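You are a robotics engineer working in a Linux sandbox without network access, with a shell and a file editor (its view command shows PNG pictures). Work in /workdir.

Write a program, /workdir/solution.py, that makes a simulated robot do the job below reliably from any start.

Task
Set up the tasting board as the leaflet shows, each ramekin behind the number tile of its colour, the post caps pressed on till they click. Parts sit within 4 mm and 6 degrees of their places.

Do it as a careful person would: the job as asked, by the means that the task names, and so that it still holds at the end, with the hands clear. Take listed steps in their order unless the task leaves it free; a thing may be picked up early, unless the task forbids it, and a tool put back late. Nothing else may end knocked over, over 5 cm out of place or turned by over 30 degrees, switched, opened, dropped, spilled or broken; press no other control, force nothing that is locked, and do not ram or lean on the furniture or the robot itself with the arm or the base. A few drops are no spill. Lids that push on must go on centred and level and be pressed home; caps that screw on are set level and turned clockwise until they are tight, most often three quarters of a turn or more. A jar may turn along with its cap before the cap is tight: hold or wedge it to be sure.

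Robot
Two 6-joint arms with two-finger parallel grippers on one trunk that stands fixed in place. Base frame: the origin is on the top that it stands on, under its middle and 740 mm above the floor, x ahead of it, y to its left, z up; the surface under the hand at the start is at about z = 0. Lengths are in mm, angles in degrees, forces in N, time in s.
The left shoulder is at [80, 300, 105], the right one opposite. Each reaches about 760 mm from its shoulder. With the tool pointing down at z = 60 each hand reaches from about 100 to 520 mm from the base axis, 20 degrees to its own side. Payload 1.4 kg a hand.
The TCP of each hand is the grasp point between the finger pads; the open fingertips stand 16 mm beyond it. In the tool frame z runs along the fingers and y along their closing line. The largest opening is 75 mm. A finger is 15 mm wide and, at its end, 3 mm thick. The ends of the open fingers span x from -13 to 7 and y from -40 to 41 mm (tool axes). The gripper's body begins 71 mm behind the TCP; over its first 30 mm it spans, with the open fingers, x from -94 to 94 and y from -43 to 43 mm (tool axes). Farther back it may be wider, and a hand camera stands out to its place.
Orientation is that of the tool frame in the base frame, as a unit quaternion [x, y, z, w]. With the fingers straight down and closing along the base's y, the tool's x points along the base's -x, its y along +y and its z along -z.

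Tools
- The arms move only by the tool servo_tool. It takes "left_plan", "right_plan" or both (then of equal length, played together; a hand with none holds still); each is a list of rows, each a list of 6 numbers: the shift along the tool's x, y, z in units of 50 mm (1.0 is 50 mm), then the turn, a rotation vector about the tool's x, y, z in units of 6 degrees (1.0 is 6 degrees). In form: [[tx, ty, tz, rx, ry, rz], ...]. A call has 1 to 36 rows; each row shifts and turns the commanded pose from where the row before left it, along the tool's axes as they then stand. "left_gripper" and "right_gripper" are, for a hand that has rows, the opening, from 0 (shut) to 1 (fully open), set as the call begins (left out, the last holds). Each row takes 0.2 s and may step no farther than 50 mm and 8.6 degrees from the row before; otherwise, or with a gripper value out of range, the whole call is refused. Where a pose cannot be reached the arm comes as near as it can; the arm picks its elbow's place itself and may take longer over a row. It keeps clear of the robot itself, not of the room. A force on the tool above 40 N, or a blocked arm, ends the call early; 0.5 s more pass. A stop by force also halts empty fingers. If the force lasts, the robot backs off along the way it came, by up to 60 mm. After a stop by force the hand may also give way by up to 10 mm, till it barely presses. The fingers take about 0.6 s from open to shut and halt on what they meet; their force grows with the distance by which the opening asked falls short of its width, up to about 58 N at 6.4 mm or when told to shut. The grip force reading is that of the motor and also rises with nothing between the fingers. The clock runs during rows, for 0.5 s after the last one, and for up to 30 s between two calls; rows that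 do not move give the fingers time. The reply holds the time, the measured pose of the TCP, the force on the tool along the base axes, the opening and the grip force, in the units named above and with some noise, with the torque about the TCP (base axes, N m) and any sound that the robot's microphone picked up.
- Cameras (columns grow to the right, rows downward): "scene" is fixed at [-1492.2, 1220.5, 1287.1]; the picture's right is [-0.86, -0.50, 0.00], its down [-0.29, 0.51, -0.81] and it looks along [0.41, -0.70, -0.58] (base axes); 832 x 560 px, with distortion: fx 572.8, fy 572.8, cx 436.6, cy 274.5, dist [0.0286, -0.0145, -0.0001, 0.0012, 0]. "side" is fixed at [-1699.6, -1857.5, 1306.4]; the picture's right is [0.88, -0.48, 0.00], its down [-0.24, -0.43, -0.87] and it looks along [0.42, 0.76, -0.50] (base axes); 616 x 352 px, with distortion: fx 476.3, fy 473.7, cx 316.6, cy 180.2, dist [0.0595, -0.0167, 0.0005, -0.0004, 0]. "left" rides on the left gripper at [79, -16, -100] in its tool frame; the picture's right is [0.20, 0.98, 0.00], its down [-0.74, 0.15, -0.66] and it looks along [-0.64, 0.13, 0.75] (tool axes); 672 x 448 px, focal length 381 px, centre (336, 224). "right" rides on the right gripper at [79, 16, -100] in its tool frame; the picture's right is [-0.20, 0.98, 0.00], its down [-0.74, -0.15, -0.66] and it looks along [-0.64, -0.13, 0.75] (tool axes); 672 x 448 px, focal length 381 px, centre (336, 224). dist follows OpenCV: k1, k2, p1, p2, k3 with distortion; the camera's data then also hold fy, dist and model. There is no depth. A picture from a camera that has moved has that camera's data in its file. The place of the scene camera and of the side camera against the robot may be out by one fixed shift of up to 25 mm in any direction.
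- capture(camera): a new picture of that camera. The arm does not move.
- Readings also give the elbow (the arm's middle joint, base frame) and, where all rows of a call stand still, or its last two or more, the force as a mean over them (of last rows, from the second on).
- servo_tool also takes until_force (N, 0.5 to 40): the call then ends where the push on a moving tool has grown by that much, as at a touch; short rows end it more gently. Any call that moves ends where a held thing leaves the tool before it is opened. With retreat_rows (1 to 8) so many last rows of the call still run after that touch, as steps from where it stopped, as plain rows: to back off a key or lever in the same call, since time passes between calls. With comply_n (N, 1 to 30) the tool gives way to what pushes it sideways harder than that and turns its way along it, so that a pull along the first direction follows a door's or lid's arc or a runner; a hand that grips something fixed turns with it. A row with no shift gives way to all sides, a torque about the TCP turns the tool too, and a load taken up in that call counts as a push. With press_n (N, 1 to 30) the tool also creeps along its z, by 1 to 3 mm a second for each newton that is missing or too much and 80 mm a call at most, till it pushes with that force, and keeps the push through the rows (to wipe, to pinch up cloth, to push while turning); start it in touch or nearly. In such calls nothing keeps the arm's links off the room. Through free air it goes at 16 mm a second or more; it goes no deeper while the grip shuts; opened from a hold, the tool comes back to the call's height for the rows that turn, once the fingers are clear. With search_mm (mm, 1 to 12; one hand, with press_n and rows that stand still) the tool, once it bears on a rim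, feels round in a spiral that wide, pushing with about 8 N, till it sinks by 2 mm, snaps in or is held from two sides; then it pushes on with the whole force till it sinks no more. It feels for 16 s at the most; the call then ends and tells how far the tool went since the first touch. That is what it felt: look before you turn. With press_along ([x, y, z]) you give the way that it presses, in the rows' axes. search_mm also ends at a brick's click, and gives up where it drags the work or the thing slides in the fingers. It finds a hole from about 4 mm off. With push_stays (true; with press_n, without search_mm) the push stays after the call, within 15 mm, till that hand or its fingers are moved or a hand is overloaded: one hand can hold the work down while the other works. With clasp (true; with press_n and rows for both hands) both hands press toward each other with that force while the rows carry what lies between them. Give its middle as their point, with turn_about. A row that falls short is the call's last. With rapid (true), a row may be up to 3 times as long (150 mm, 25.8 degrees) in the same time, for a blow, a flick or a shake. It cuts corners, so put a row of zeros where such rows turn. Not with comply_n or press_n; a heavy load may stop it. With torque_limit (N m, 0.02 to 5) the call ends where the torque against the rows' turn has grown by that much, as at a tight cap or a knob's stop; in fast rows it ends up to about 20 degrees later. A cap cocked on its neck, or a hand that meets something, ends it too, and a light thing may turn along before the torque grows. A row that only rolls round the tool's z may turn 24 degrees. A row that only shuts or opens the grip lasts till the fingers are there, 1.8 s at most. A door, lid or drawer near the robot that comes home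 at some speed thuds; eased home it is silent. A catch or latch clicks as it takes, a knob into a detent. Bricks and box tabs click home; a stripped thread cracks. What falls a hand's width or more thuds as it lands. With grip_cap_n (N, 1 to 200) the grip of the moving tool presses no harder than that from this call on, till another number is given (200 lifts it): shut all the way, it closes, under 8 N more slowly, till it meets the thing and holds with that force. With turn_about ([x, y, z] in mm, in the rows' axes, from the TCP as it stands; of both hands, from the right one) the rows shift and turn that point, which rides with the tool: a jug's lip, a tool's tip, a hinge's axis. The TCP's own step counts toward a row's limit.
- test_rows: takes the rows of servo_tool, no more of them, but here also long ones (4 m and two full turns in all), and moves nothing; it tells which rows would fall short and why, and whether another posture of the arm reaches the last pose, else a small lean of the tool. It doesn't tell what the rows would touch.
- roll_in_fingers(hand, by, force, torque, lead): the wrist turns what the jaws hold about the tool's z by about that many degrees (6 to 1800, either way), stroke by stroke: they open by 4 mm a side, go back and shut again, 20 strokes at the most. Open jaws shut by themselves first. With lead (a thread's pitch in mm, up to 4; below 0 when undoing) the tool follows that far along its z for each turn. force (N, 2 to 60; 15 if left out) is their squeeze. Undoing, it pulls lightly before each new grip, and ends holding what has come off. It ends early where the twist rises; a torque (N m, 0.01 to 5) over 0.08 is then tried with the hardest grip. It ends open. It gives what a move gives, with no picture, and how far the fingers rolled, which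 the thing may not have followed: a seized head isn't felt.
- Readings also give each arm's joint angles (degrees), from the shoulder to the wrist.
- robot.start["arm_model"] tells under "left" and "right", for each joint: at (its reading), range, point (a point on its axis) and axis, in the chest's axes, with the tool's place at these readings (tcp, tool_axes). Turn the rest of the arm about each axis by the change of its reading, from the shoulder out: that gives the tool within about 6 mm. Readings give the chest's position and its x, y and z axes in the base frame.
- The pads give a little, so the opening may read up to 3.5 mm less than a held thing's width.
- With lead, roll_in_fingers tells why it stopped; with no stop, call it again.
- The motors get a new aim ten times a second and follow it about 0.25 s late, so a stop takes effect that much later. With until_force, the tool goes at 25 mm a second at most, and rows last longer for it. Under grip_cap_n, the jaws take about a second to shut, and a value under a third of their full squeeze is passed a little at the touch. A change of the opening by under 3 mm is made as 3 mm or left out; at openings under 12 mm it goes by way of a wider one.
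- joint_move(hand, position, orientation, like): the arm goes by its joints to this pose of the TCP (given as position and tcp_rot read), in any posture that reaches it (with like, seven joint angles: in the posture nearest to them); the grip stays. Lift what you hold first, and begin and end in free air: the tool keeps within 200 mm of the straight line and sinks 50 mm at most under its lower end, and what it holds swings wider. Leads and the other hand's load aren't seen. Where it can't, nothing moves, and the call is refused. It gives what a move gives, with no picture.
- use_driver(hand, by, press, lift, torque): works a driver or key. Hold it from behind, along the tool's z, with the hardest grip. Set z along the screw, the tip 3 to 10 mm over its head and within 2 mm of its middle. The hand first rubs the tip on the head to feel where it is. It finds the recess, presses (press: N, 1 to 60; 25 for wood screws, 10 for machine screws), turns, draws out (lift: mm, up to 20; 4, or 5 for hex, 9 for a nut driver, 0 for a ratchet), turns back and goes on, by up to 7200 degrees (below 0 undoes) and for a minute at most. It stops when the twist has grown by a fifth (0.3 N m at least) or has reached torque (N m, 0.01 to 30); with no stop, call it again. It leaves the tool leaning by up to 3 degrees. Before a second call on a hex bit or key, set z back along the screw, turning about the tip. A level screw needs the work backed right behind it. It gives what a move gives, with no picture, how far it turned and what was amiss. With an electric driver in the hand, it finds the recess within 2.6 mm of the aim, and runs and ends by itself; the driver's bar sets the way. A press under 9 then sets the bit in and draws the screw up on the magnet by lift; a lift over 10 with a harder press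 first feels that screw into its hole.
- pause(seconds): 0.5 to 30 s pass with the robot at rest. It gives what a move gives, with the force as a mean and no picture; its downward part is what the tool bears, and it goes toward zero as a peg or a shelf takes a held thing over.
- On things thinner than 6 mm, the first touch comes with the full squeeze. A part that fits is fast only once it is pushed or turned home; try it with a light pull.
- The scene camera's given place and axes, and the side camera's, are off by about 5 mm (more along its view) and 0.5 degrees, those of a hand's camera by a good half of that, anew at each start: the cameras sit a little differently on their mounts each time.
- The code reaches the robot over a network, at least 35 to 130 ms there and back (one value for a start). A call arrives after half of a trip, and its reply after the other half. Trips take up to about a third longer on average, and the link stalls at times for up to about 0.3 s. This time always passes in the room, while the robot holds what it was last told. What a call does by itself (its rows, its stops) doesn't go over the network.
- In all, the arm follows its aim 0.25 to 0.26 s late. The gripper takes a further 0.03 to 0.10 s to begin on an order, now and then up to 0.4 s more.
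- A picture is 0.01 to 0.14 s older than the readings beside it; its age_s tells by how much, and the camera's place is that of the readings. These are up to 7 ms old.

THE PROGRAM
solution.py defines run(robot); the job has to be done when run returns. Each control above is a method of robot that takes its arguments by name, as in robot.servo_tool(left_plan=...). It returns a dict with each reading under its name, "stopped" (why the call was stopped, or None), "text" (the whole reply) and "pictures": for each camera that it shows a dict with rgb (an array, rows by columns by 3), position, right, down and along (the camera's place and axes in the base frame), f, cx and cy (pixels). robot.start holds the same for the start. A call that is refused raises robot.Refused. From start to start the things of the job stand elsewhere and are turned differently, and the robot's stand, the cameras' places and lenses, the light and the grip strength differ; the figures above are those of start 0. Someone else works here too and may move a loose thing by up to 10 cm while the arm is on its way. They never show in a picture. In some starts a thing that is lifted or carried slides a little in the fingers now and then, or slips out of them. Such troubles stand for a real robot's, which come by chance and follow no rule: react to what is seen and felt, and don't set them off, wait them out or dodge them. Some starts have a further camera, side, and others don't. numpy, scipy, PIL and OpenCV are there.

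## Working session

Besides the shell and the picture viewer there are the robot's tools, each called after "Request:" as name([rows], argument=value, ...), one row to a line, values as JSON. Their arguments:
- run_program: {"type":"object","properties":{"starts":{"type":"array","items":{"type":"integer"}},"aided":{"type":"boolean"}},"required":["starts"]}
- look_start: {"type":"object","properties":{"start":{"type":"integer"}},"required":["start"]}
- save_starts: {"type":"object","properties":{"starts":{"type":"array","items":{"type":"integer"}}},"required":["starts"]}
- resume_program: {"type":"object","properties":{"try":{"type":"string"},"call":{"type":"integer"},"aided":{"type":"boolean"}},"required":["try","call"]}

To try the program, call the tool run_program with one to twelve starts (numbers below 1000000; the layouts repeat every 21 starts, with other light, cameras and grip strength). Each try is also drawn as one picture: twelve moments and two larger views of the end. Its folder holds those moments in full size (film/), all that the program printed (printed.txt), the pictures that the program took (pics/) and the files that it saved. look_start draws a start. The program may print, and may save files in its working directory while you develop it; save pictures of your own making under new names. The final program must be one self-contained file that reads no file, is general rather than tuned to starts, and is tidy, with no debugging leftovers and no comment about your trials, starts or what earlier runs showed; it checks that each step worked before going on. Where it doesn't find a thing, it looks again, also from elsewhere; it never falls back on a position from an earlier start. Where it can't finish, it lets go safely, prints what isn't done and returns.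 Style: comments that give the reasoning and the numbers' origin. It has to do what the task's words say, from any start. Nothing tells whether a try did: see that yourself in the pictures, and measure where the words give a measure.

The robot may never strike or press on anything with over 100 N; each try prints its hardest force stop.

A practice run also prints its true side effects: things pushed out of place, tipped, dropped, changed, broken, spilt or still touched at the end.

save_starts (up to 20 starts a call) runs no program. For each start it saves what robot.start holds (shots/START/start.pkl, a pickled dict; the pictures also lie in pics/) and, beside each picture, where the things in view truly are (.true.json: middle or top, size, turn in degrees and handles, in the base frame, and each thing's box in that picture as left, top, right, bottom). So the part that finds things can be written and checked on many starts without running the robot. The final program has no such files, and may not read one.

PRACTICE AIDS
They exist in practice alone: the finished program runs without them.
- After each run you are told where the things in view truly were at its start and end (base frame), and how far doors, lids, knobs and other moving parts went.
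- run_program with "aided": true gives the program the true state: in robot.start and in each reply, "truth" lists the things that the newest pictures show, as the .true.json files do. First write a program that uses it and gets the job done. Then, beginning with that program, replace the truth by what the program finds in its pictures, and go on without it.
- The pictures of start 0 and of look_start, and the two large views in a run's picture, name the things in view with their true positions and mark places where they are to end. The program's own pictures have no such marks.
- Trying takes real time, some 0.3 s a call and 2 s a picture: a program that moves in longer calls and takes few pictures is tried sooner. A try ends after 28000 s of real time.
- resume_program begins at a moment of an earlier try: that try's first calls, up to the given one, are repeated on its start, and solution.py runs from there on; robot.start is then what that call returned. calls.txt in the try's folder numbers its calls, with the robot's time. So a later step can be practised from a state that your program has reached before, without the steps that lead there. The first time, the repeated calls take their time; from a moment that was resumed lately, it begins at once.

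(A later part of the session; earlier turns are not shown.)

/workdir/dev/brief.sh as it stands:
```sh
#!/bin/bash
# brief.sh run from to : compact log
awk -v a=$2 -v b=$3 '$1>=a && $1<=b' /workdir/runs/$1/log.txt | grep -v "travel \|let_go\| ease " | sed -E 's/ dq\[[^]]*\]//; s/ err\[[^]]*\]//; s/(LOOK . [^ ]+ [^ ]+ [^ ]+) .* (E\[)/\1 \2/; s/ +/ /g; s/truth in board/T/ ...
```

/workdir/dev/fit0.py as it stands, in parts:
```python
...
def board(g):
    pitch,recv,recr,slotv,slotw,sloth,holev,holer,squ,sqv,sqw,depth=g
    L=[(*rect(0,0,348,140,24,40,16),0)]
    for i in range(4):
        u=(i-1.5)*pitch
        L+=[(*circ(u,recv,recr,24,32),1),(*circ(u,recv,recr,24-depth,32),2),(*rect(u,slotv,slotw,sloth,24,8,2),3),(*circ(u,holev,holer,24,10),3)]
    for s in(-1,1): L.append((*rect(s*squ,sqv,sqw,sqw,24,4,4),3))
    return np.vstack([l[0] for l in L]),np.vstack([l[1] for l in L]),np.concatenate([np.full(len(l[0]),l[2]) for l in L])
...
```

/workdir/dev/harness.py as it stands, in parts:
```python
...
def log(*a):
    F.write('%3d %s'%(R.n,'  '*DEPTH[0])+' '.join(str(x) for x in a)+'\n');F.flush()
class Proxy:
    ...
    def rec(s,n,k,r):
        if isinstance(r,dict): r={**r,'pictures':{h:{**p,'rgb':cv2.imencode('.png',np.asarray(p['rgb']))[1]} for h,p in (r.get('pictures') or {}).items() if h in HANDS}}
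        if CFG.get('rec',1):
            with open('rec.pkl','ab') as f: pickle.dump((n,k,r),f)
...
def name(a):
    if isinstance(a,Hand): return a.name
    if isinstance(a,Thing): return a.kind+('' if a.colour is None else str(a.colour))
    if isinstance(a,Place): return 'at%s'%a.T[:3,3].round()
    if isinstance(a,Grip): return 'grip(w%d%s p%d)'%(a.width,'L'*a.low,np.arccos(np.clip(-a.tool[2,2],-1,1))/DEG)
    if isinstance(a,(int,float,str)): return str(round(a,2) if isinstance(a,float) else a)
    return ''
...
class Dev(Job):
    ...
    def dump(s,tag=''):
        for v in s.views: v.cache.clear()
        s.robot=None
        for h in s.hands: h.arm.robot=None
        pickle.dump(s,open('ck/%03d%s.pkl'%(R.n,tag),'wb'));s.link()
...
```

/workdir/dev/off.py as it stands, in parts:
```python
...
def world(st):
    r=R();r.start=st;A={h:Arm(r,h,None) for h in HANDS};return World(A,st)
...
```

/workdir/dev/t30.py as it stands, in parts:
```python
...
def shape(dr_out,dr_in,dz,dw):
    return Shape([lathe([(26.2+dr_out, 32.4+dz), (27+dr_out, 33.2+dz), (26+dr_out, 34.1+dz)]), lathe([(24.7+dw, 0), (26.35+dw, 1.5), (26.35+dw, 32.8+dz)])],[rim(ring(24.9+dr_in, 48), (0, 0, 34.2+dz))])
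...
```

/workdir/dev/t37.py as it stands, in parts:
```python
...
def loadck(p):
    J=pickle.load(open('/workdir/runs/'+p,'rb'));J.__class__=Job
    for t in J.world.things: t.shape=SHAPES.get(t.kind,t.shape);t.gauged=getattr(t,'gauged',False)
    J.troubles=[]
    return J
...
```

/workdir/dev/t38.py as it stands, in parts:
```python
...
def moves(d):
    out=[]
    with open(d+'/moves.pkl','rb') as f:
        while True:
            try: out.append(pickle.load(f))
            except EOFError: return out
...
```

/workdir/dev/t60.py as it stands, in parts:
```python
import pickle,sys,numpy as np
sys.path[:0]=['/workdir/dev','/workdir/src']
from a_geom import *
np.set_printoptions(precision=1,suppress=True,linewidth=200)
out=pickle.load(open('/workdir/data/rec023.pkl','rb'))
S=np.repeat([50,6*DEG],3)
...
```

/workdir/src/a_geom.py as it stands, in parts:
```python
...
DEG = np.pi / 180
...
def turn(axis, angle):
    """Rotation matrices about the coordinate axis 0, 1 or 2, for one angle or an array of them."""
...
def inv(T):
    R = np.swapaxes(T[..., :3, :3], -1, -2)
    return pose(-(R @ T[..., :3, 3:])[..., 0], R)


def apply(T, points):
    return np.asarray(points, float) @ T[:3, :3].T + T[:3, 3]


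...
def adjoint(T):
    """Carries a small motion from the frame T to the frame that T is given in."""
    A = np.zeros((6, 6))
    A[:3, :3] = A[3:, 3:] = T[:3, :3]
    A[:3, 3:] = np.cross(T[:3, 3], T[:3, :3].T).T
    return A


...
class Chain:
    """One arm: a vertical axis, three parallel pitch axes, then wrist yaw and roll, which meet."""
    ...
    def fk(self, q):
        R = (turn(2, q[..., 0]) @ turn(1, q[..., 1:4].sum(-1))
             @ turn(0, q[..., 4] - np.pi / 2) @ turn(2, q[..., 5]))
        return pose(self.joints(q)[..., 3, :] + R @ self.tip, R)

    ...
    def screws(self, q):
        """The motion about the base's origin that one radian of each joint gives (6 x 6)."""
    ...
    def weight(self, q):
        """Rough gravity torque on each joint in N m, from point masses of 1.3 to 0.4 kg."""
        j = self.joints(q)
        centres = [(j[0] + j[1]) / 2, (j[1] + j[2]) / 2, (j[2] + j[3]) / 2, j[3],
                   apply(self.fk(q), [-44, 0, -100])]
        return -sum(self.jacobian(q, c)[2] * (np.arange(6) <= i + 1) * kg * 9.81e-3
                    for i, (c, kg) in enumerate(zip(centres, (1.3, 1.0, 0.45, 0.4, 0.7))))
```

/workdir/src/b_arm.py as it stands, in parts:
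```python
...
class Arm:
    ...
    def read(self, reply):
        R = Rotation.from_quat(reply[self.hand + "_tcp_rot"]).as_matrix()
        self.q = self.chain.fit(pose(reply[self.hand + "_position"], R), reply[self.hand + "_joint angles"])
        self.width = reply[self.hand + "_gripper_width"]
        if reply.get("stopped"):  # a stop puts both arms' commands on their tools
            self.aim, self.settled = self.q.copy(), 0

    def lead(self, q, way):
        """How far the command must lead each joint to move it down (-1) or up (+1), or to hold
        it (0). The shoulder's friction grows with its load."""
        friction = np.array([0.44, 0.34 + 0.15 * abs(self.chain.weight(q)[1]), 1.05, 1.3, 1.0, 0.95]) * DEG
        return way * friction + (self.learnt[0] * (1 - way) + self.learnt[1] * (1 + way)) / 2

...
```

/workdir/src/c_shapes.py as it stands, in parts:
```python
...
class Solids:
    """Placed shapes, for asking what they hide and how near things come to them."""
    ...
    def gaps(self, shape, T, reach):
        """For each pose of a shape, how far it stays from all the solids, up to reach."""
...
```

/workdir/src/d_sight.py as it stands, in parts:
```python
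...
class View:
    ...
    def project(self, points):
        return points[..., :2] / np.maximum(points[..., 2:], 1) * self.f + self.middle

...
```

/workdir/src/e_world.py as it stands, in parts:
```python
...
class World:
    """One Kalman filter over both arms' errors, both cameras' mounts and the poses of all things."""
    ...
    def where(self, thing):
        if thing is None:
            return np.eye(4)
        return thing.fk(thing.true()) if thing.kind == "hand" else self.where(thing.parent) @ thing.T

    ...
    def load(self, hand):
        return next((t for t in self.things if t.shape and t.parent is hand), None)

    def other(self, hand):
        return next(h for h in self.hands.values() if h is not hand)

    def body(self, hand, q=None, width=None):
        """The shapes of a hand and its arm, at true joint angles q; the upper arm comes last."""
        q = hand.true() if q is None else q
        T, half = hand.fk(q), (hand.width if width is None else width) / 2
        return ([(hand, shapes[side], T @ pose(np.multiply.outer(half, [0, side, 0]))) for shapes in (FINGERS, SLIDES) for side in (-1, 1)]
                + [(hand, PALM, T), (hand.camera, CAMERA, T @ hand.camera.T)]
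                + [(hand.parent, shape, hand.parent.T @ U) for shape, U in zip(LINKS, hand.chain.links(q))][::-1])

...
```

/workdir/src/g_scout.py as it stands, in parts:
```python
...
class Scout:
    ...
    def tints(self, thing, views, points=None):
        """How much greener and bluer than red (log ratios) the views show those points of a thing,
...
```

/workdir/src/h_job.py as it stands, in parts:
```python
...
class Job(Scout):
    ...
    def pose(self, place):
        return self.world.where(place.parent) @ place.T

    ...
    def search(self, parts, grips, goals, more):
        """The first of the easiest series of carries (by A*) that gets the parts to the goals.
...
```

```bash
cd /workdir; cat > dev/t61.py <<'E'
import pickle,sys,numpy as np,glob,os
sys.path[:0]=['/workdir/dev','/workdir/src']
from a_geom import *
from scipy.optimize import minimize
np.set_printoptions(precision=3,suppress=True,linewidth=200)
if not os.path.exists('/workdir/data/lead.pkl'):
    out=pickle.load(open('/workdir/data/rec023.pkl','rb'));SEQ=[]
    for s,L in out.items():
        M=[];f=open('/workdir/runs/023_start%s/moves.pkl'%s,'rb')
        while 1:
            try: M.append(pickle.load(f))
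            except EOFError: break
        for h in('left','right'):
            ch=Chain(L[0][2],h);seq=[];last=None;calls=0;reset=False
            for m in M:
                if m['hand']!=h or not m['sent']: continue
                reset|=last is not None and np.abs(last-m['aim0']).max()>1e-9
                last=m['sent'][-1][-1];calls+=1
                if m['action']!='follow' or not m['k'].get('free',True) or m['stopped']: continue
                at,ways,since=m['q0'].copy(),np.zeros(6),m['q0'].copy()
                for q in m['a'][0]:
                    way=np.where(np.abs(q-at)>.01*DEG,np.sign(q-at),ways);since=np.where(way!=ways,at,since);at,ways=q,way
                fr=np.array([0.44, 0.34 + 0.15 * abs(ch.weight(at)[1]), 1.05, 1.3, 1.0, 0.95])*DEG
                used=(m['learnt'][0]*(1-ways)+m['learnt'][1]*(1+ways))/2
                y=at-m['q']+used
                J=adjoint(inv(ch.fk(at)))@ch.screws(at)
                seq.append(dict(y=y/DEG,old=(at-m['q'])/DEG,ways=ways,q=at/DEG,dist=np.abs(at-since)/DEG,moved=(m['q']-since)*ways/DEG,Sinv=np.linalg.inv(ch.screws(at))/DEG,Ad=adjoint(ch.fk(at)),J=J[:3]*DEG,calls=calls,reset=reset,w=ch.weight(at),fr=fr/DEG))
                calls=0;reset=False
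            SEQ.append(seq)
    pickle.dump(SEQ,open('/workdir/data/lead.pkl','wb'))
SEQ=pickle.load(open('/workdir/data/lead.pkl','rb'))
def run(p,rep=False):
    gs,gr,sc,sh,sh0,sn,Lc,Lh,La=np.exp(p[:9]);scale=np.exp(np.append(0,p[9:14]))
    nll=0;R=[]
    for seq in SEQ:
        x=np.zeros(24);var=np.concatenate([np.zeros(6),(sc*scale)**2,(sh*scale)**2,(sh0*scale)**2]);P=np.diag(var);q=seq[0]['q']
        for m in seq:
            d=np.abs(m['q']-q);q=m['q']
            keep=np.concatenate([np.ones(6),np.exp(-d/Lc-d.max()/La),np.exp(-d/Lh-d.max()/La),np.ones(6)])
            x*=keep;P=P*np.outer(keep,keep)+np.diag(var*(1-keep**2))
            Q=np.repeat([gs,gr*DEG],3)**2*m['calls']+m['reset']*np.repeat([8,1*DEG],3)**2
            P[:6,:6]+=(m['Ad']*Q)@m['Ad'].T
            k=m['ways']!=0
            if not k.any(): continue
            W=np.diag(m['ways']);H=np.hstack([m['Sinv'],np.eye(6),W,W])[k]
            S=H@P@H.T+np.diag((sn*scale[k])**2);e=m['y'][k]-H@x;Si=np.linalg.inv(S)
            r=e@Si@e;nll+=(8+k.sum())*np.log1p(r/8)+np.linalg.slogdet(S)[1]
            K=P@H.T@Si;x+=K@e;P-=K@H@P
            if rep:
                E=np.zeros(6);E[k]=e;R.append((m['dist'].max(),k.sum(),np.linalg.norm(m['J']@E),np.linalg.norm(m['J']@(m['old']*k)),m['reset']))
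    if rep:
        R=np.array(R);R=R[R[:,4]==0]
        for nm,k in(('wrist',R[:,1]<=3),('short',(R[:,1]>3)&(R[:,0]<3)),('mid',(R[:,1]>3)&(R[:,0]>3)&(R[:,0]<12)),('far',R[:,0]>12)):
            print(nm,k.sum(),'new',np.percentile(R[k,2],[50,90,99]),'old',np.percentile(R[k,3],[50,90,99]))
    return nll/1000
p=np.log([.3,.03,.12,.08,.08,.06,10,10,100,2,2,2,1.5,1.5])
run(p,1)
r=minimize(run,p,method='L-BFGS-B',options=dict(maxiter=22));print(r.fun,np.exp(r.x));run(r.x,1)
E
time OMP_NUM_THREADS=1 python3 dev/t61.py
```

```text
wrist 1570 new [0.923 2.645 6.659] old [0.901 2.626 6.539]
short 609 new [1.68  3.756 7.83 ] old [1.89  4.521 8.939]
mid 488 new [2.241 5.022 9.611] old [ 2.613  6.129 12.673]
far 1322 new [ 2.708  6.031 11.17 ] old [ 2.918  6.655 12.094]
-28.665454469237474 [ 0.219  0.017  0.1    0.07   0.08   0.072  2.844 23.787 40.087  1.834  2.313  2.131  1.33   1.343]
wrist 1570 new [0.895 2.481 6.767] old [0.901 2.626 6.539]
short 609 new [1.739 3.666 7.503] old [1.89  4.521 8.939]
mid 488 new [2.371 5.476 9.929] old [ 2.613  6.129 12.673]
far 1322 new [ 2.762  6.233 11.158] old [ 2.918  6.655 12.094]
real	1m34.886s
user	1m34.536s
sys	0m0.199s
```

```bash
cd /workdir; cat dev/pk.sh; bash dev/pk.sh 023_start31 340 516 | cut -c1-150 | head -70
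```

```text
#!/bin/bash
# pk.sh run from to : only looks, truths and the state after each peck
awk -v a=$2 -v b=$3 '$1>=a && $1<=b' /workdir/runs/$1/log.txt | awk '/peck ->/{print prev, $4} /LOOK|truth|MISHAP/{print} {prev=$0}' | sed -E 's/ dq\[[^]]*\]//; s/ err\[[^]]*\]//; s/ follow n.//; s/ F \[[^]]*\]//; s/(LOOK . [^ ]+ [^ ]+ [^ ]+ [^ ]+) .* (E\[)/\1 \2/; s/ +/ /g; s/truth in board/T/; s/(\.[0-9])[0-9]/\1/g; s/ sig.*//' | cut -c1-${4:-150}
346 LOOK r board:77/78 spoonS:58/59 spoon:25/29 ramekin3:59/60 E[-2.6 1.1 24.4 | 0.4 2.6 0.3]
346 T [154.1 51.7 78. ] yaw 1.0 est [155.1 51.3 77.2]
348 LOOK r board:79/80 spoonS:59/59 spoon:35/41 ramekin3:58/57 E[1.6 0.7 21.3 | 0.5 -0.4 -0.1]
348 T [155.1 52.7 75. ] yaw 0.0 est [155.7 53.2 74.2]
350 LOOK l post:86/97 board:87/91 spoonS:66/73 postS:49/56 E[1.1 0.6 21.2 | 0.5 -0.4 -0.0]
350 T [155.1 52.7 75. ] yaw 0.0 est [155.7 52.8 74.1]
352 r E[-2.1 0.3 11.1 | 0.1 0.9 -0.0] False
356 r E[-0.8 -0.4 10.0 | -0.0 0.7 0.0] False
364 r E[-0.8 0.2 10.4 | 0.2 0.7 -0.1] False
366 LOOK r board:79/81 spoonS:59/59 spoon:32/44 ramekin3:57/57 E[2.0 0.8 22.9 | 0.6 -0.7 -0.1]
366 T [155.1 52.7 77. ] yaw 0.0 est [155.5 53.4 75.8]
368 LOOK l board:98/100 rail:71/92 post:71/82 spoonS:70/75 E[1.0 0.7 24.4 | 0.4 -2.0 0.2]
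368 T [155.1 52.7 77. ] yaw 0.0 est [155.5 51.5 77.2]
376 r E[-1.1 0.3 12.5 | 0.2 -0.5 0.1] False
382 r E[-1.5 0.7 11.5 | 0.1 -0.5 -0.5] False
393 r E[-0.1 0.1 11.2 | 0.0 -0.9 0.5] False
395 LOOK r board:79/81 spoonS:56/56 spoon:30/34 ramekin3:57/58 E[2.0 0.6 21.2 | 0.4 -1.4 0.2]
395 T [155.0 53.7 74. ] yaw 0.0 est [155.6 53. 74.1]
397 LOOK l board:96/98 rail:73/91 post:74/82 spoonS:70/75 E[1.8 0.6 21.6 | 0.3 -1.6 0.4]
397 T [155.0 53.7 74. ] yaw 0.0 est [155.6 52.6 74.5 ]
408 r E[-0.5 0.1 11.3 | 0.1 -0.2 0.3] False
413 r E[-1.0 1.0 11.5 | 0.2 -0.2 -0.0] False
418 r E[-0.1 -0.7 11.5 | -0.2 -0.3 0.1] False
420 LOOK r board:84/86 spoonS:60/60 spoon:37/45 ramekin3:57/57 E[2.3 -0.4 21.8 | 0.1 -1.4 -0.0]
420 T [156.0 53.7 75. ] yaw 0.0 est [156.5 53.2 74.7]
422 LOOK l board:97/97 rail:71/90 post:72/81 spoonS:71/75 E[2.1 -0.5 22.1 | 0.1 -1.6 0.0]
422 T [156.0 53.7 75. ] yaw 0.0 est [156.6 52.9 75.0]
432 r E[-1.4 -0.1 11.3 | 0.0 -0.0 0.2] False
439 r E[-0.6 0.7 11.7 | 0.2 -0.2 -0.4] False
446 r E[0.1 -1.5 11.3 | -0.2 -0.3 -0.3] False
448 LOOK r board:84/85 spoonS:59/59 spoon:35/48 ramekin3:59/59 E[2.2 -0.3 20.4 | 0.1 -1.3 -0.4]
448 T [156.0 53.7 73. ] yaw 0.0 est [156.4 53.2 73.3]
450 LOOK l board:82/97(s15) rail:36/46 postS:17/23 ramekin1:33/56 E[2.2 -0.3 20.9 | 0.1 -1.5 -0.4]
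450 T [156.0 53.7 73. ] yaw 0.0 est [156.4 53.1 73.8]
453 r E[-1.6 1.1 11.4 | 0.2 0.0 0.3] False
459 r E[0.0 -0.1 10.9 | 0.0 -0.4 0.2] False
465 r E[0.2 -0.1 11.6 | -0.0 -0.5 0.3] False
467 LOOK r board:79/82 spoonS:58/58 spoon:36/40 ramekin3:58/58 E[2.3 -0.0 21.7 | 0.2 -1.7 0.2]
467 T [156.0 53.7 74. ] yaw 0.0 est [156.2 53.0 74.5]
469 LOOK l post:92/97 spoonS:67/77 board:69/70 spoon:54/57 E[2.1 0.1 22.0 | 0.2 -1.9 0.2]
469 T [156.0 53.7 74. ] yaw 0.0 est [156.0 52.7 74.9]
475 r E[-1.0 0.7 11.5 | 0.2 -0.3 0.3] False
484 r E[1.3 -1.4 12.3 | -0.3 -1.1 -0.3] False
488 r E[-1.1 -0.7 12.1 | 0.0 -0.5 -0.5] False
488 MISHAP the post doesn't go in
493 LOOK l spoonS:79/90 post:72/85 spoon:59/66 spoon:43/61 board:50/52 postS:41/44 ramekin3:51/61~ spoon:8/9! post:55/62 
494 LOOK r board:75/75 spoonS:66/67 spoon:35/49 postS:22/25 ramekin3:60/68 post:101/120 
496 LOOK r board:79/80 spoonS:62/63 spoon:40/49 ramekin3:59/59 E[-4.4 -1.2 24.4 | -0.2 0.7 -0.2]
496 T [156.1 48.7 77. ] yaw 0.0 est [157.0 48.1 77.3]
499 LOOK r board:78/79 spoonS:58/59 spoon:27/32 ramekin3:56/58 E[0.8 0.8 20.7 | 0.2 -0.2 0.0]
499 T [155.0 53.7 73. ] yaw 0.0 est [155.3 52.6 73.6]
501 LOOK l board:108/109 spoonS:66/75 rail:52/65 spoon:51/56 E[0.5 0.9 21.1 | 0.1 -0.4 0.1]
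501 T [155.0 53.7 73. ] yaw 0.0 est [155.2 52.2 74.0]
505 r E[-0.6 -0.8 12.2 | -0.3 0.5 -0.2] False
509 r E[-0.7 0.0 9.0 | -0.3 0.7 -0.0] True
513 LOOK r board:57/58 spoonS:51/53 spoon:20/23 ramekin3:55/59 E[-0.5 0.0 1.1 | 0.4 -1.1 0.4]
513 T [156.1 51.7 54. ] yaw 1.0 est [156.3 50.6 54.0]
```

```bash
cd /workdir; grep -h "out of reach" runs/023_*/log.txt | sed -E 's/approached as far as the arm can//; s/TEXT None//; s/ +/ /g' | cut -c1-140 | awk 'NR%2'; bash dev/brief.sh 023_start34 157 176 140
```

```text
776 ['left hand out of reach, : row 23 (row 23: the arm would meet the other arm; short by 13.0 mm and 3.0 degrees)']
780 ['left hand out of reach, : row 1 (row 1: the arm would meet the other arm; short by 11.0 mm and 2.0 degrees)']
782 ['left hand out of reach, : row 1 (row 1: the arm would meet the other arm; short by 7.0 mm and 1.0 degrees)']
785 ['left hand out of reach, : row 1 (row 1: the arm would meet the other arm; short by 10.0 mm and 1.0 degrees)']
182 ['left hand out of reach, : row 16 (row 16: the arm would meet the other arm; short by 28.0 mm and 3.0 degrees)']
161 ["left hand out of reach, : row 1 (row 1: the arm would meet the robot's body; short by 6.0 mm and 1.0 degrees)"]
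163 ["left hand out of reach, : row 1 (row 1: the arm would meet the robot's body; short by 6.0 mm and 1.0 degrees)"]
166 ["left hand out of reach, : row 1 (row 1: the arm would meet the robot's body; short by 6.0 mm and 1.0 degrees)"]
168 ["left hand out of reach, : row 1 (row 1: the arm would meet the robot's body; short by 6.0 mm and 1.0 degrees)"]
181 ["left hand out of reach, : row 1 (row 1: the arm would meet the robot's body; short by 5.0 mm and 1.0 degrees)"]
410 ["right hand out of reach, : row 3 (row 3: the arm would meet the robot's body; short by 10.0 mm and 0.0 degrees)"]
413 ["right hand out of reach, : row 1 (row 1: the arm would meet the robot's body; short by 5.0 mm and 1.0 degrees)"]
421 ["right hand out of reach, : row 18 (row 18: the arm would meet the robot's body; short by 4.0 mm and 1.0 degrees)"]
429 ["right hand out of reach, : row 2 (row 2: the arm would meet the robot's body; short by 7.0 mm and 1.0 degrees)"]
431 ["right hand out of reach, : row 2 (row 2: the arm would meet the robot's body; short by 5.0 mm and 0.0 degrees)"]
756 ['left hand out of reach, : row 1 (row 1: the arm would meet the other arm; short by 11.0 mm and 2.0 degrees)']
157 LOOK r board:174/192~ ramekin2:78/104 ramekin1:54/68 E[0.42 0.54 0.01 | -0.06 0.03 -0.00] sig[0.14 0.14 0.05]
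157 T [36.87 -5.07 33. ] yaw 14.0 est [37.72 -5.35 33.06]
157 ==== PLAN ramekin t=308 real=544 wait=466 pics=43
157 take left ramekin3 grip(w52 p36)
158 TEXT None ["left hand out of reach, approached as far as the arm can: row 11 (row 11: the arm would meet the robot's body; short by 24.0
158 l follow n3 F [ 3 -1 3] 
159 l grip (67.7,) -> 67.7 F [4 0 3] 
160 LOOK l board:41/58 ramekin3:91/99~ 
161 TEXT None ["left hand out of reach, approached as far as the arm can: row 1 (row 1: the arm would meet the robot's body; short by 6.0 mm
161 l follow n2 F [ 3 -1 3] 
162 TEXT None ["left hand out of reach, approached as far as the arm can: row 1 (row 1: the arm would meet the robot's body; short by 4.0 mm
162 l follow n2 F [2 1 4] 
163 TEXT None ["left hand out of reach, approached as far as the arm can: row 1 (row 1: the arm would meet the robot's body; short by 6.0 mm
163 l follow n2 F [4 1 4] 
164 TEXT None ["left hand out of reach, approached as far as the arm can: row 1 (row 1: the arm would meet the robot's body; short by 6.0 mm
164 l follow n4 F [3 0 4] 
165 LOOK l board:42/59 ramekin3:87/99 
166 TEXT None ["left hand out of reach, approached as far as the arm can: row 1 (row 1: the arm would meet the robot's body; short by 6.0 mm
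166 l follow n4 F [3 1 3] 
167 TEXT None ["left hand out of reach, approached as far as the arm can: row 1 (row 1: the arm would meet the robot's body; short by 6.0 mm
167 l follow n4 F [3 0 3] 
168 TEXT None ["left hand out of reach, approached as far as the arm can: row 1 (row 1: the arm would meet the robot's body; short by 6.0 mm
168 l follow n4 F [3 1 3] 
169 l grip (0, 60) -> 0.0 F [1 1 3] 
171 l grip (67.7,) -> 68.1 F [2 0 3] 
172 l follow n2 F [2 0 2] 
172 TROUBLE the fingers missed the ramekin
172 MISHAP the fingers missed the ramekin
172 regain ramekin3
172 seek ramekin3
172 find ramekin3
172 locate ramekin3 0.6
172 locate -> (np.float64(0.93), array([277.07, 353.14, 0.64]))
172 inspect ramekin3 2 2
173 l follow n3 F [-1 0 0] 
174 LOOK l board:32/43~ ramekin3:117/133 cap:30/30 
175 l follow n1 F [-1 0 0] 
176 LOOK l ramekin3:124/136 
176 inspect -> 0.91
176 find ramekin3
176 locate ramekin3 0.6
176 locate -> (np.float64(0.9), array([276.04, 352.59, 0.89]))
176 TRUE ramekin [-342.17 -78.56 17. ] yaw -3.0 tilt 0 est [-341.95 -87.78 19.84] 93.2 axis [ 0. -0.01 -1. ]
176 at [276.38 352.45 19.5 ] axis [-0.01 -0.01 -1. ]
176 ==== PLAN ramekin t=337 real=587 wait=504 pics=47
176 take left ramekin3 grip(w52 p134)
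```

```bash
cd /workdir; grep -n "FOOT\|TRUNK\|^LINKS\|^PALM\|^CAMERA\|^SLIDES\|^FINGERS" -A1 src/c_shapes.py | cut -c1-220; cat > dev/t62.py <<'E'
import pickle,sys,numpy as np,re
sys.path[:0]=['/workdir/dev','/workdir/src']
from a_geom import *
np.set_printoptions(precision=0,suppress=True,linewidth=200)
out=pickle.load(open('/workdir/data/rec023.pkl','rb'))
for s,L in out.items():
    for i,(n,k,r) in enumerate(L):
        if n=='servo_tool' and isinstance(r,dict) and 'out of reach' in r['text']:
            h='left' if 'left_plan' in k else 'right';l=[l for l in r['text'].split('\n') if 'out of reach' in l][0]
            print(s,i,h[0],re.findall(r'row (\d+)',l)[0],'of',len(k[h+'_plan']),re.search(r'meet the (\w+)',l).group(1),re.search(r'by ([\d.]+)',l).group(1),np.array(r[h+'_position']),np.array(r[h+'_joint angles']))
print([ (k,type(v)) for k,v in [r for n,k,r in L if n=='capture'][0].items()][:5])
E
python3 dev/t62.py
```

```text
254:FINGERS = {side: finger(side) for side in (-1, 1)}
255:SLIDES = {side: Shape([box((-76, 6), (3 * side, 25 * side), (-62, -52)),
256-                       box((-80, 6), (-35 * side, 25 * side), (-72, -62))], step=12) for side in (-1, 1)}
257:PALM = Shape([box((-94, 7), 90, (-80, -70)), box((-94, 24), 90, (-101, -80)), box((-76, -12), 64, (-195, -101)),
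258-              box((-12, 80), 40, (-132, -110))], step=14)  # the last piece stands for the camera's stalk
259:CAMERA = Shape([box(28, 28, (-26, 3))], step=10)  # in the camera's own frame
260:LINKS = [Shape([box(x, 80, (-40, z))], step=30) for x, z in ((80, 300), ((-85, 40), 285), (80, 105))]
261:TRUNK = Shape([lathe([(55, 0), (55, 45)]), lathe([(22, 45), (22, 700)])])
262:FOOT = Shape([box(104, 104, (0, 25)), lathe([(48, 25), (48, 130)])])
21 776 l 23 of 26 other 13.0 [250. 125.  82.] [ 40.   1.   0. 112.  61.  92.  29.]
21 779 l 1 of 7 other 9.0 [250. 125.  82.] [ 40.   1.   0. 112.  61.  93.  29.]
21 780 l 1 of 7 other 11.0 [250. 125.  82.] [ 40.   1.   0. 112.  61.  93.  29.]
21 781 l 1 of 7 other 10.0 [250. 125.  82.] [ 40.   1.   0. 112.  61.  93.  29.]
21 782 l 1 of 7 other 7.0 [250. 124.  82.] [ 40.   1.   0. 112.  61.  92.  30.]
21 784 l 1 of 11 other 10.0 [250. 124.  82.] [ 40.   1.   0. 112.  61.  92.  30.]
21 785 l 1 of 11 other 10.0 [250. 124.  82.] [ 40.   1.   0. 112.  61.  92.  30.]
21 786 l 1 of 11 other 9.0 [250. 124.  82.] [ 40.   1.   0. 112.  61.  92.  30.]
33 182 l 16 of 20 other 28.0 [ 449. -190.  202.] [ 48.  44.   0.  44.  34.  70. -22.]
34 158 l 11 of 14 robot 24.0 [264. 344.  78.] [ -8. -36.   0. 143.  40.  96.   4.]
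34 161 l 1 of 7 robot 6.0 [265. 345.  78.] [ -8. -36.   0. 143.  40.  97.   4.]
34 162 l 1 of 7 robot 4.0 [265. 344.  76.] [ -8. -36.   0. 144.  40.  97.   4.]
34 163 l 1 of 7 robot 6.0 [265. 344.  76.] [ -8. -36.   0. 144.  40.  97.   4.]
34 164 l 1 of 9 robot 6.0 [265. 344.  76.] [ -8. -36.   0. 144.  40.  97.   4.]
34 166 l 1 of 12 robot 6.0 [265. 344.  76.] [ -8. -36.   0. 144.  40.  97.   4.]
34 167 l 1 of 12 robot 6.0 [265. 344.  76.] [ -8. -36.   0. 144.  40.  97.   4.]
34 168 l 1 of 12 robot 6.0 [265. 344.  76.] [ -8. -36.   0. 144.  40.  97.   4.]
34 177 l 19 of 22 robot 11.0 [255. 340.  63.] [ -4. -45.   0. 152.  35. 103.  16.]
34 181 l 1 of 6 robot 5.0 [256. 340.  58.] [ -4. -46.   0. 154.  33. 102.  14.]
34 182 l 2 of 6 robot 2.0 [258. 342.  58.] [ -5. -46.   0. 154.  32. 102.  14.]
34 410 r 3 of 7 robot 10.0 [ 93. 167.  45.] [85. 28.  0. 90. 33. 86. -5.]
34 412 r 1 of 8 robot 5.0 [ 94. 168.  44.] [85. 28.  0. 90. 33. 86. -5.]
34 413 r 1 of 8 robot 5.0 [ 94. 168.  44.] [85. 28.  0. 90. 32. 86. -5.]
34 414 r 1 of 8 robot 7.0 [ 94. 168.  44.] [85. 28.  0. 90. 32. 86. -5.]
34 421 r 18 of 21 robot 4.0 [ 86. 180.  78.] [ 86.  31.   0.  77.  52. 101.  75.]
34 427 r 3 of 8 robot 8.0 [ 91. 164.  48.] [86. 24.  0. 97. 25. 92.  6.]
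34 429 r 2 of 9 robot 7.0 [ 90. 164.  43.] [86. 24.  0. 97. 25. 92.  6.]
34 430 r 2 of 8 robot 7.0 [ 90. 162.  36.] [86. 25.  0. 98. 24. 92.  6.]
34 431 r 2 of 8 robot 5.0 [ 90. 159.  26.] [86. 26.  0. 99. 24. 92.  6.]
38 754 r 7 of 14 other 7.0 [463. -10. 173.] [ 30.  38.   0.  45.  79.  58. -90.]
38 756 l 1 of 27 other 11.0 [433. 123.  63.] [ 39.  16.   0. 108.  32. 138.  70.]
38 758 l 1 of 28 other 12.0 [433. 123.  63.] [ 39.  16.   0. 108.  32. 138.  70.]
[('stopped', <class 'NoneType'>), ('text', <class 'str'>), ('taken', <class 'str'>)]
```

```bash
cd /workdir; cat dev/t37.py | head -20; cat > dev/t63.py <<'E'
import pickle,sys,numpy as np,re,glob
sys.path[:0]=['/workdir/dev','/workdir/src']
from h_job import *
np.set_printoptions(precision=0,suppress=True,linewidth=200)
out=pickle.load(open('/workdir/data/rec023.pkl','rb'))
N=['f','f','sl','sl','palm','cam','wrist','fore','upper']
for s,L in out.items():
    st=pickle.load(open('/workdir/runs/023_start%s/rec.pkl'%s,'rb'))[2]
    for p in st['pictures'].values(): p['rgb']=cv2.imdecode(p['rgb'],1)
    W=World({h:Arm(None,h,None) for h in HANDS},st);ok=[];seen=set()
    for i,(n,k,r) in enumerate(L):
        if n!='servo_tool' or not isinstance(r,dict): continue
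        h='left' if 'left_plan' in k else 'right';bad='out of reach' in r['text']
        if not bad and np.abs(np.array(k[h+'_plan'])[:,:3]).sum()<.5: continue
        for H in W.hands.values(): H.arm.read(r);H.width=H.arm.width;H.q=H.arm.q
        H=W.hands[h];O=W.other(H);B=W.body(H,H.q)
        ob={'own':(None,FOOT,pose(H.chain.base)),'ofoot':(None,FOOT,pose(O.chain.base)),'trunk':(None,TRUNK,np.eye(4))}
        ob.update({'o'+N[j]+str(j):b for j,b in enumerate(W.body(O,O.q))})
        G=sorted((round(float(Solids([o]).gaps(b[1],b[2][None],60)[0])),N[j],nm) for nm,o in ob.items() for j,b in enumerate(B) if (nm,j)!=('own',8))
        if bad:
            if G[0] not in seen: print(s,i,h[0],'BLOCK',re.search(r'meet the (\w+)',r['text']).group(1),G[:3])
            seen.add(G[0])
        else: ok.append(G[0])
    d={}
    for g in sorted(ok): d.setdefault(g[1:],g[0])
    print(s,H.chain.base,'ok',[(v,*k) for k,v in d.items() if v<28])
E
OMP_NUM_THREADS=1 python3 dev/t63.py
```

```text
import sys,pickle
sys.path[:0]=['/workdir/dev','/workdir/src']
import harness
from harness import *
def loadck(p):
    J=pickle.load(open('/workdir/runs/'+p,'rb'));J.__class__=Job
    for t in J.world.things: t.shape=SHAPES.get(t.kind,t.shape);t.gauged=getattr(t,'gauged',False)
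    J.troubles=[]
    return J
if __name__=='__main__':
    J=loadck(sys.argv[1]);W=J.world;kind=sys.argv[2]
    parts=W.all(kind)
    print('board',J.board.T[:3,3],heading(J.board.T)/DEG)
    for p in [J.home(t) for t in parts]+J.places()[kind]:
        T=J.pose(p);print(T[:3,3],heading(T)/DEG)
        for h in J.hands:
            c=stances(Space(W,h,parts,other=False,fence=False),parts[0],T,p.rise,GRIPS[kind])[0]
            print('  ',h.name[0],' '.join('%4.1f'%x if np.isfinite(x) else '   -' for x in c))
    for h in J.hands: print(h.error(h.now)/DEG)Traceback (most recent call last):
  File "/workdir/dev/t63.py", line 10, in <module>
    W=World({h:Arm(None,h,None) for h in HANDS},st);ok=[];seen=set()
               ~~~^^^^^^^^^^^^^
  File "/workdir/src/b_arm.py", line 17, in __init__
    self.chain = Chain(robot.start, hand)
                       ^^^^^^^^^^^
AttributeError: 'NoneType' object has no attribute 'start'
```

```bash
cd /workdir; python3 -c "
import cv2,numpy as np
a=[cv2.resize(cv2.imread('runs/023_start34/ov/%d.jpg'%n),None,fx=.6,fy=.6,interpolation=cv2.INTER_AREA) for n in (174,176)]
cv2.imwrite('view/a.png',np.hstack(a))"
```

```text
(no output)
```

View /workdir/view/a.png

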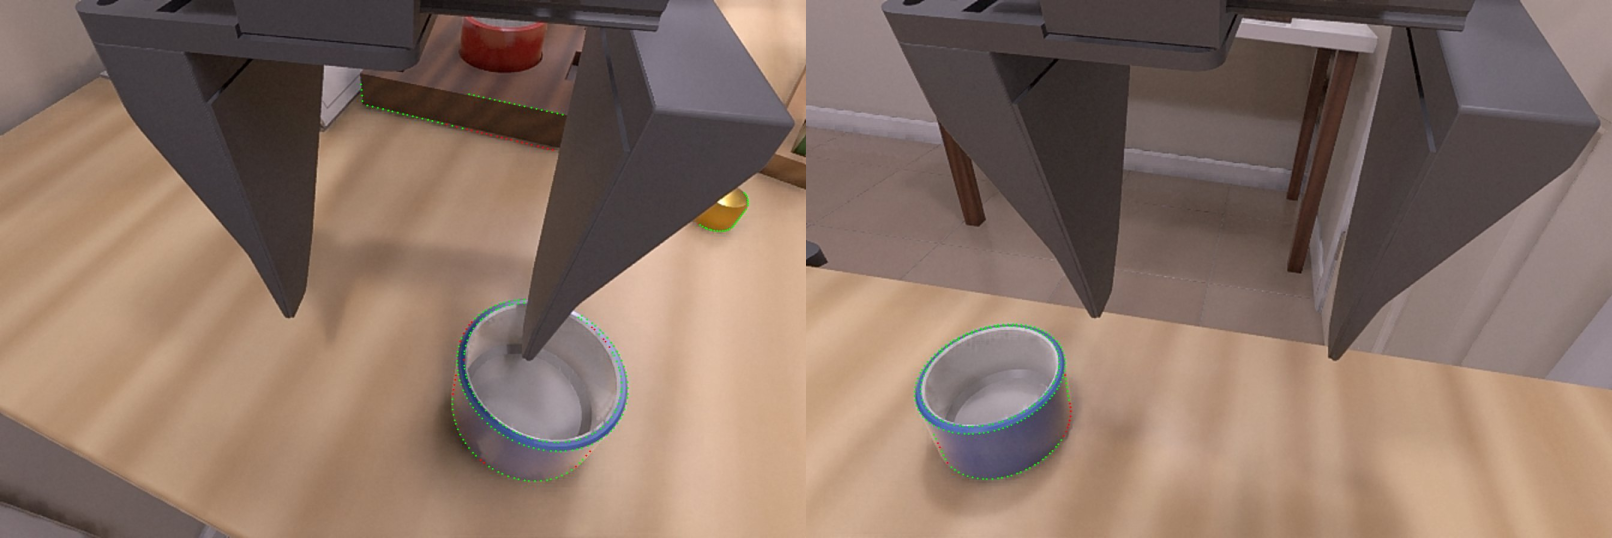

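```bash
cd /workdir; sed -i 's/W=World({h:Arm(None,h,None)/import types;W=World({h:Arm(types.SimpleNamespace(start=st),h,None)/' dev/t63.py; OMP_NUM_THREADS=1 python3 dev/t63.py | cut -c1-330
```

```text
21 776 l BLOCK other [(46, 'palm', 'osl3'), (47, 'palm', 'opalm4'), (47, 'wrist', 'opalm4')]
21 [  60. -300.    0.] ok [(26, 'palm', 'opalm4'), (26, 'palm', 'osl3'), (26, 'sl', 'of0'), (27, 'sl', 'osl3')]
31 [  60. -300.    0.] ok [(16, 'cam', 'own'), (20, 'fore', 'osl2'), (23, 'palm', 'opalm4'), (25, 'fore', 'opalm4'), (25, 'palm', 'osl2'), (27, 'palm', 'of0')]
33 182 l BLOCK other [(30, 'f', 'owrist6'), (34, 'sl', 'owrist6'), (37, 'f', 'of1')]
33 [  60. -300.    0.] ok [(18, 'f', 'ocam5'), (25, 'palm', 'of0'), (27, 'palm', 'opalm4')]
34 158 l BLOCK robot [(13, 'cam', 'own'), (20, 'palm', 'own'), (60, 'cam', 'ocam5')]
34 163 l BLOCK robot [(14, 'cam', 'own'), (20, 'palm', 'own'), (60, 'cam', 'ocam5')]
34 177 l BLOCK robot [(6, 'palm', 'own'), (17, 'cam', 'own'), (60, 'cam', 'ocam5')]
34 182 l BLOCK robot [(7, 'palm', 'own'), (15, 'cam', 'own'), (56, 'wrist', 'own')]
34 410 r BLOCK robot [(20, 'palm', 'oupper8'), (23, 'fore', 'trunk'), (27, 'sl', 'oupper8')]
34 412 r BLOCK robot [(19, 'palm', 'oupper8'), (23, 'fore', 'trunk'), (26, 'sl', 'oupper8')]
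34 421 r BLOCK robot [(20, 'fore', 'trunk'), (21, 'palm', 'oupper8'), (23, 'sl', 'oupper8')]
34 427 r BLOCK robot [(16, 'fore', 'trunk'), (17, 'cam', 'trunk'), (20, 'wrist', 'trunk')]
34 429 r BLOCK robot [(16, 'cam', 'trunk'), (16, 'fore', 'trunk'), (20, 'wrist', 'trunk')]
34 430 r BLOCK robot [(15, 'cam', 'trunk'), (16, 'fore', 'trunk'), (21, 'wrist', 'trunk')]
34 431 r BLOCK robot [(12, 'cam', 'trunk'), (17, 'fore', 'trunk'), (22, 'wrist', 'trunk')]
34 [  60. -300.    0.] ok [(6, 'palm', 'own'), (9, 'cam', 'own'), (12, 'cam', 'trunk'), (18, 'upper', 'opalm4'), (22, 'fore', 'trunk'), (22, 'palm', 'oupper8'), (23, 'palm', 'osl2'), (23, 'palm', 'osl3'), (24, 'palm', 'opalm4')]
35 [ 60. 300.   0.] ok [(7, 'palm', 'own'), (15, 'cam', 'own')]
36 [  60. -300.    0.] ok [(26, 'cam', 'own')]
37 [  60. -300.    0.] ok []
38 754 r BLOCK other [(52, 'f', 'of0'), (54, 'f', 'of0'), (58, 'sl', 'owrist6')]
38 756 l BLOCK other [(43, 'wrist', 'osl3'), (48, 'fore', 'of1'), (48, 'wrist', 'opalm4')]
38 [ 60. 300.   0.] ok [(17, 'cam', 'opalm4'), (17, 'cam', 'trunk'), (20, 'palm', 'owrist6'), (27, 'palm', 'osl3')]
39 [ 60. 300.   0.] ok [(19, 'f', 'trunk'), (27, 'palm', 'opalm4')]
40 [  60. -300.    0.] ok []
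41 [ 60. 300.   0.] ok [(12, 'f', 'trunk'), (12, 'palm', 'trunk'), (15, 'cam', 'own'), (26, 'palm', 'osl2'), (27, 'sl', 'osl2')]
```

```bash
cd /workdir; cat > dev/t64.py <<'E'
from t37 import *
import glob,re
for d in sorted(glob.glob('/workdir/runs/023*')):
    r=d.split('/')[-1];cks=sorted(glob.glob(d+'/ck/*.pkl'));J=loadck(r+'/ck/'+cks[0].split('/')[-1])
    white=np.median(np.vstack([J.tints(t,J.views,TOPS['ramekin']) for t in J.world.all('ramekin')]),0)
    print(r,white)
    for l in open(d+'/log.txt'):
        m=re.match(r' *(\d+) +TRUE (ramekin|tile) \[(.*?)\] yaw (\S+) tilt (\S+) est \[(.*?)\]',l)
        if not m: continue
        J=loadck(r+'/ck/%03ds.pkl'%int(m[1]));est=np.array(m[6].split(),float)
        p=min(J.world.all(m[2]),key=lambda t:np.linalg.norm(apply(inv(J.board.T)@J.world.where(t),t.shape.centre)-est))
        if p.lost: continue
        V=J.views[-2:];body=np.median(J.tints(p,V),0);flip=pose([0,0,2*p.shape.centre[2]],turn(1,np.pi))
        E=[J.tints(p,V,apply(T,TOPS[p.kind])) for T in(np.eye(4),flip)]
        sc=[(np.linalg.norm(e-body,axis=1)-np.linalg.norm(e-white,axis=1)).sum()/(len(e)+5)/np.linalg.norm(body-white) for e in E]
        if sc[0]-sc[1]<.5 or m[5]!='0': print('  ',m[1],name(p),'tilt',m[5],'est %.0f'%(np.arccos(J.world.where(p)[2,2])/DEG),[len(e) for e in E],np.array(sc),'err',est-np.array(m[3].split(),float))
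E
cd dev; OMP_NUM_THREADS=1 python3 t64.py
```

```text
023_start21 [-0.05  0.01]
   820 tile3 tilt 90 est 90 [40, 40] [ 0.37 -0.88] err [0.38 0.15 0.09]
023_start31 [-0.07 -0.02]
   79 ramekin1 tilt 92 est 89 [64, 0] [-0.89  0.  ] err [ 0.16  2.44 -0.26]
   112 ramekin1 tilt 149 est 32 [64, 0] [-0.51  0.  ] err [ 0.19  1.25 -1.35]
   893 tile0 tilt 90 est 90 [56, 60] [-0.5  -0.75] err [-1.79 -0.13 -0.07]
023_start33 [-0.12 -0.12]
   647 tile3 tilt 90 est 90 [40, 40] [ 0.36 -0.89] err [-0.96  0.35 -0.05]
023_start34 [-0.1  -0.08]
   131 ramekin2 tilt 15 est 7 [9, 0] [0.48 0.  ] err [ 2.33 -4.44  0.76]
   176 ramekin3 tilt 0 est 179 [0, 56] [0.   0.76] err [ 0.22 -9.22  2.84]
   206 ramekin3 tilt 90 est 89 [32, 32] [0.84 0.86] err [ 0.77 -1.69  0.35]
   653 tile3 tilt 90 est 90 [40, 40] [ 0.27 -0.88] err [ 0.61 -0.15  0.14]
023_start35 [-0.1  -0.08]
   51 ramekin1 tilt 0 est 0 [64, 0] [0.27 0.  ] err [-0.98 -0.33  0.21]
   161 ramekin3 tilt 0 est 179 [0, 64] [0.  0.5] err [-0.48  0.03  1.69]
   187 ramekin3 tilt 90 est 90 [28, 32] [-0.38 -0.21] err [-0.96 -0.03  0.65]
   781 tile0 tilt 90 est 89 [40, 40] [ 0.25 -0.88] err [-0.45 -0.15 -0.06]
023_start36 [-0.09 -0.06]
   129 ramekin3 tilt 16 est 15 [52, 0] [0.15 0.  ] err [-0.31  0.03  0.6 ]
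   596 tile3 tilt 0 est 178 [40, 40] [-0.77  0.61] err [-0.39 -0.5   0.23]
   600 tile3 tilt 0 est 0 [54, 52] [-0.34 -0.58] err [-0.29 -0.78 -0.25]
023_start37 [-0.1  -0.12]
   79 ramekin0 tilt 41 est 43 [32, 0] [0.84 0.  ] err [ 2.12 -1.47 -1.01]
   707 tile3 tilt 90 est 91 [40, 40] [ 0.17 -0.85] err [ 1.13 -0.47 -0.59]
023_start38 [-0.06 -0.03]
   105 ramekin3 tilt 27 est 153 [2, 0] [-0.  0.] err [1.3  1.94 0.08]
   126 ramekin3 tilt 0 est 180 [0, 56] [0.  0.6] err [-0.72  1.15  0.84]
   153 ramekin3 tilt 90 est 90 [64, 0] [0.85 0.  ] err [-0.5   0.01  0.17]
023_start39 [-0.08 -0.03]
   118 ramekin2 tilt 90 est 91 [28, 0] [-0.59  0.  ] err [ 0.35  1.98 -0.23]
   145 ramekin2 tilt 180 est 1 [62, 0] [0.37 0.  ] err [-0.41 -1.6  -0.45]
   787 tile2 tilt 90 est 92 [40, 40] [ 0.54 -0.74] err [ 0.39 -0.36  0.32]
023_start40 [-0.06 -0.02]
   624 tile1 tilt 0 est 0 [40, 40] [-0.71 -0.65] err [-0.46  0.37 -0.05]
023_start41 [-0.11 -0.11]
   121 ramekin3 tilt 90 est 90 [32, 32] [ 0.64 -0.84] err [ 0.36  0.74 -0.33]
```

```bash
cd /workdir; cat > dev/t65.py <<'E'
from t37 import *
import glob,re
rows=[]
for c in sys.argv[1:]:
    s,n=c.split('/');r='023_start'+s if len(s)<4 else s
    m=[m for m in(re.match(r' *(\d+) +TRUE (\w+) \[(.*?)\] yaw (\S+) tilt (\S+) est \[(.*?)\]',l) for l in open('/workdir/runs/%s/log.txt'%r)) if m and m[1]==n][0]
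    J=loadck(r+'/ck/%03ds.pkl'%int(n));est=np.array(m[6].split(),float)
    p=min(J.world.all(m[2]),key=lambda t:np.linalg.norm(apply(inv(J.board.T)@J.world.where(t),t.shape.centre)-est));ims=[]
    for v in J.views[-2:]:
        T=inv(J.world.where(v.eye))@J.world.where(p);X=apply(T,p.shape.centre);u=v.project(X[None])[0];k=200/(2.4*p.shape.radius*381/X[2])
        M=np.array([[-k,0,100+k*u[0]],[0,-k,100+k*u[1]]]);im=cv2.warpAffine(np.ascontiguousarray(v.rgb[:,:,::-1]),M,(200,200),flags=cv2.INTER_CUBIC)
        cv2.putText(im,c+' t'+m[5],(2,12),0,.45,(0,255,0));ims.append(im)
    rows.append(np.vstack(ims))
cv2.imwrite('/workdir/view/a.png',np.hstack(rows))
E
cd dev; OMP_NUM_THREADS=1 python3 t65.py 39/118 39/145 31/112 34/206 35/187 35/51 36/129 40/624
```

```text
(no output)
```

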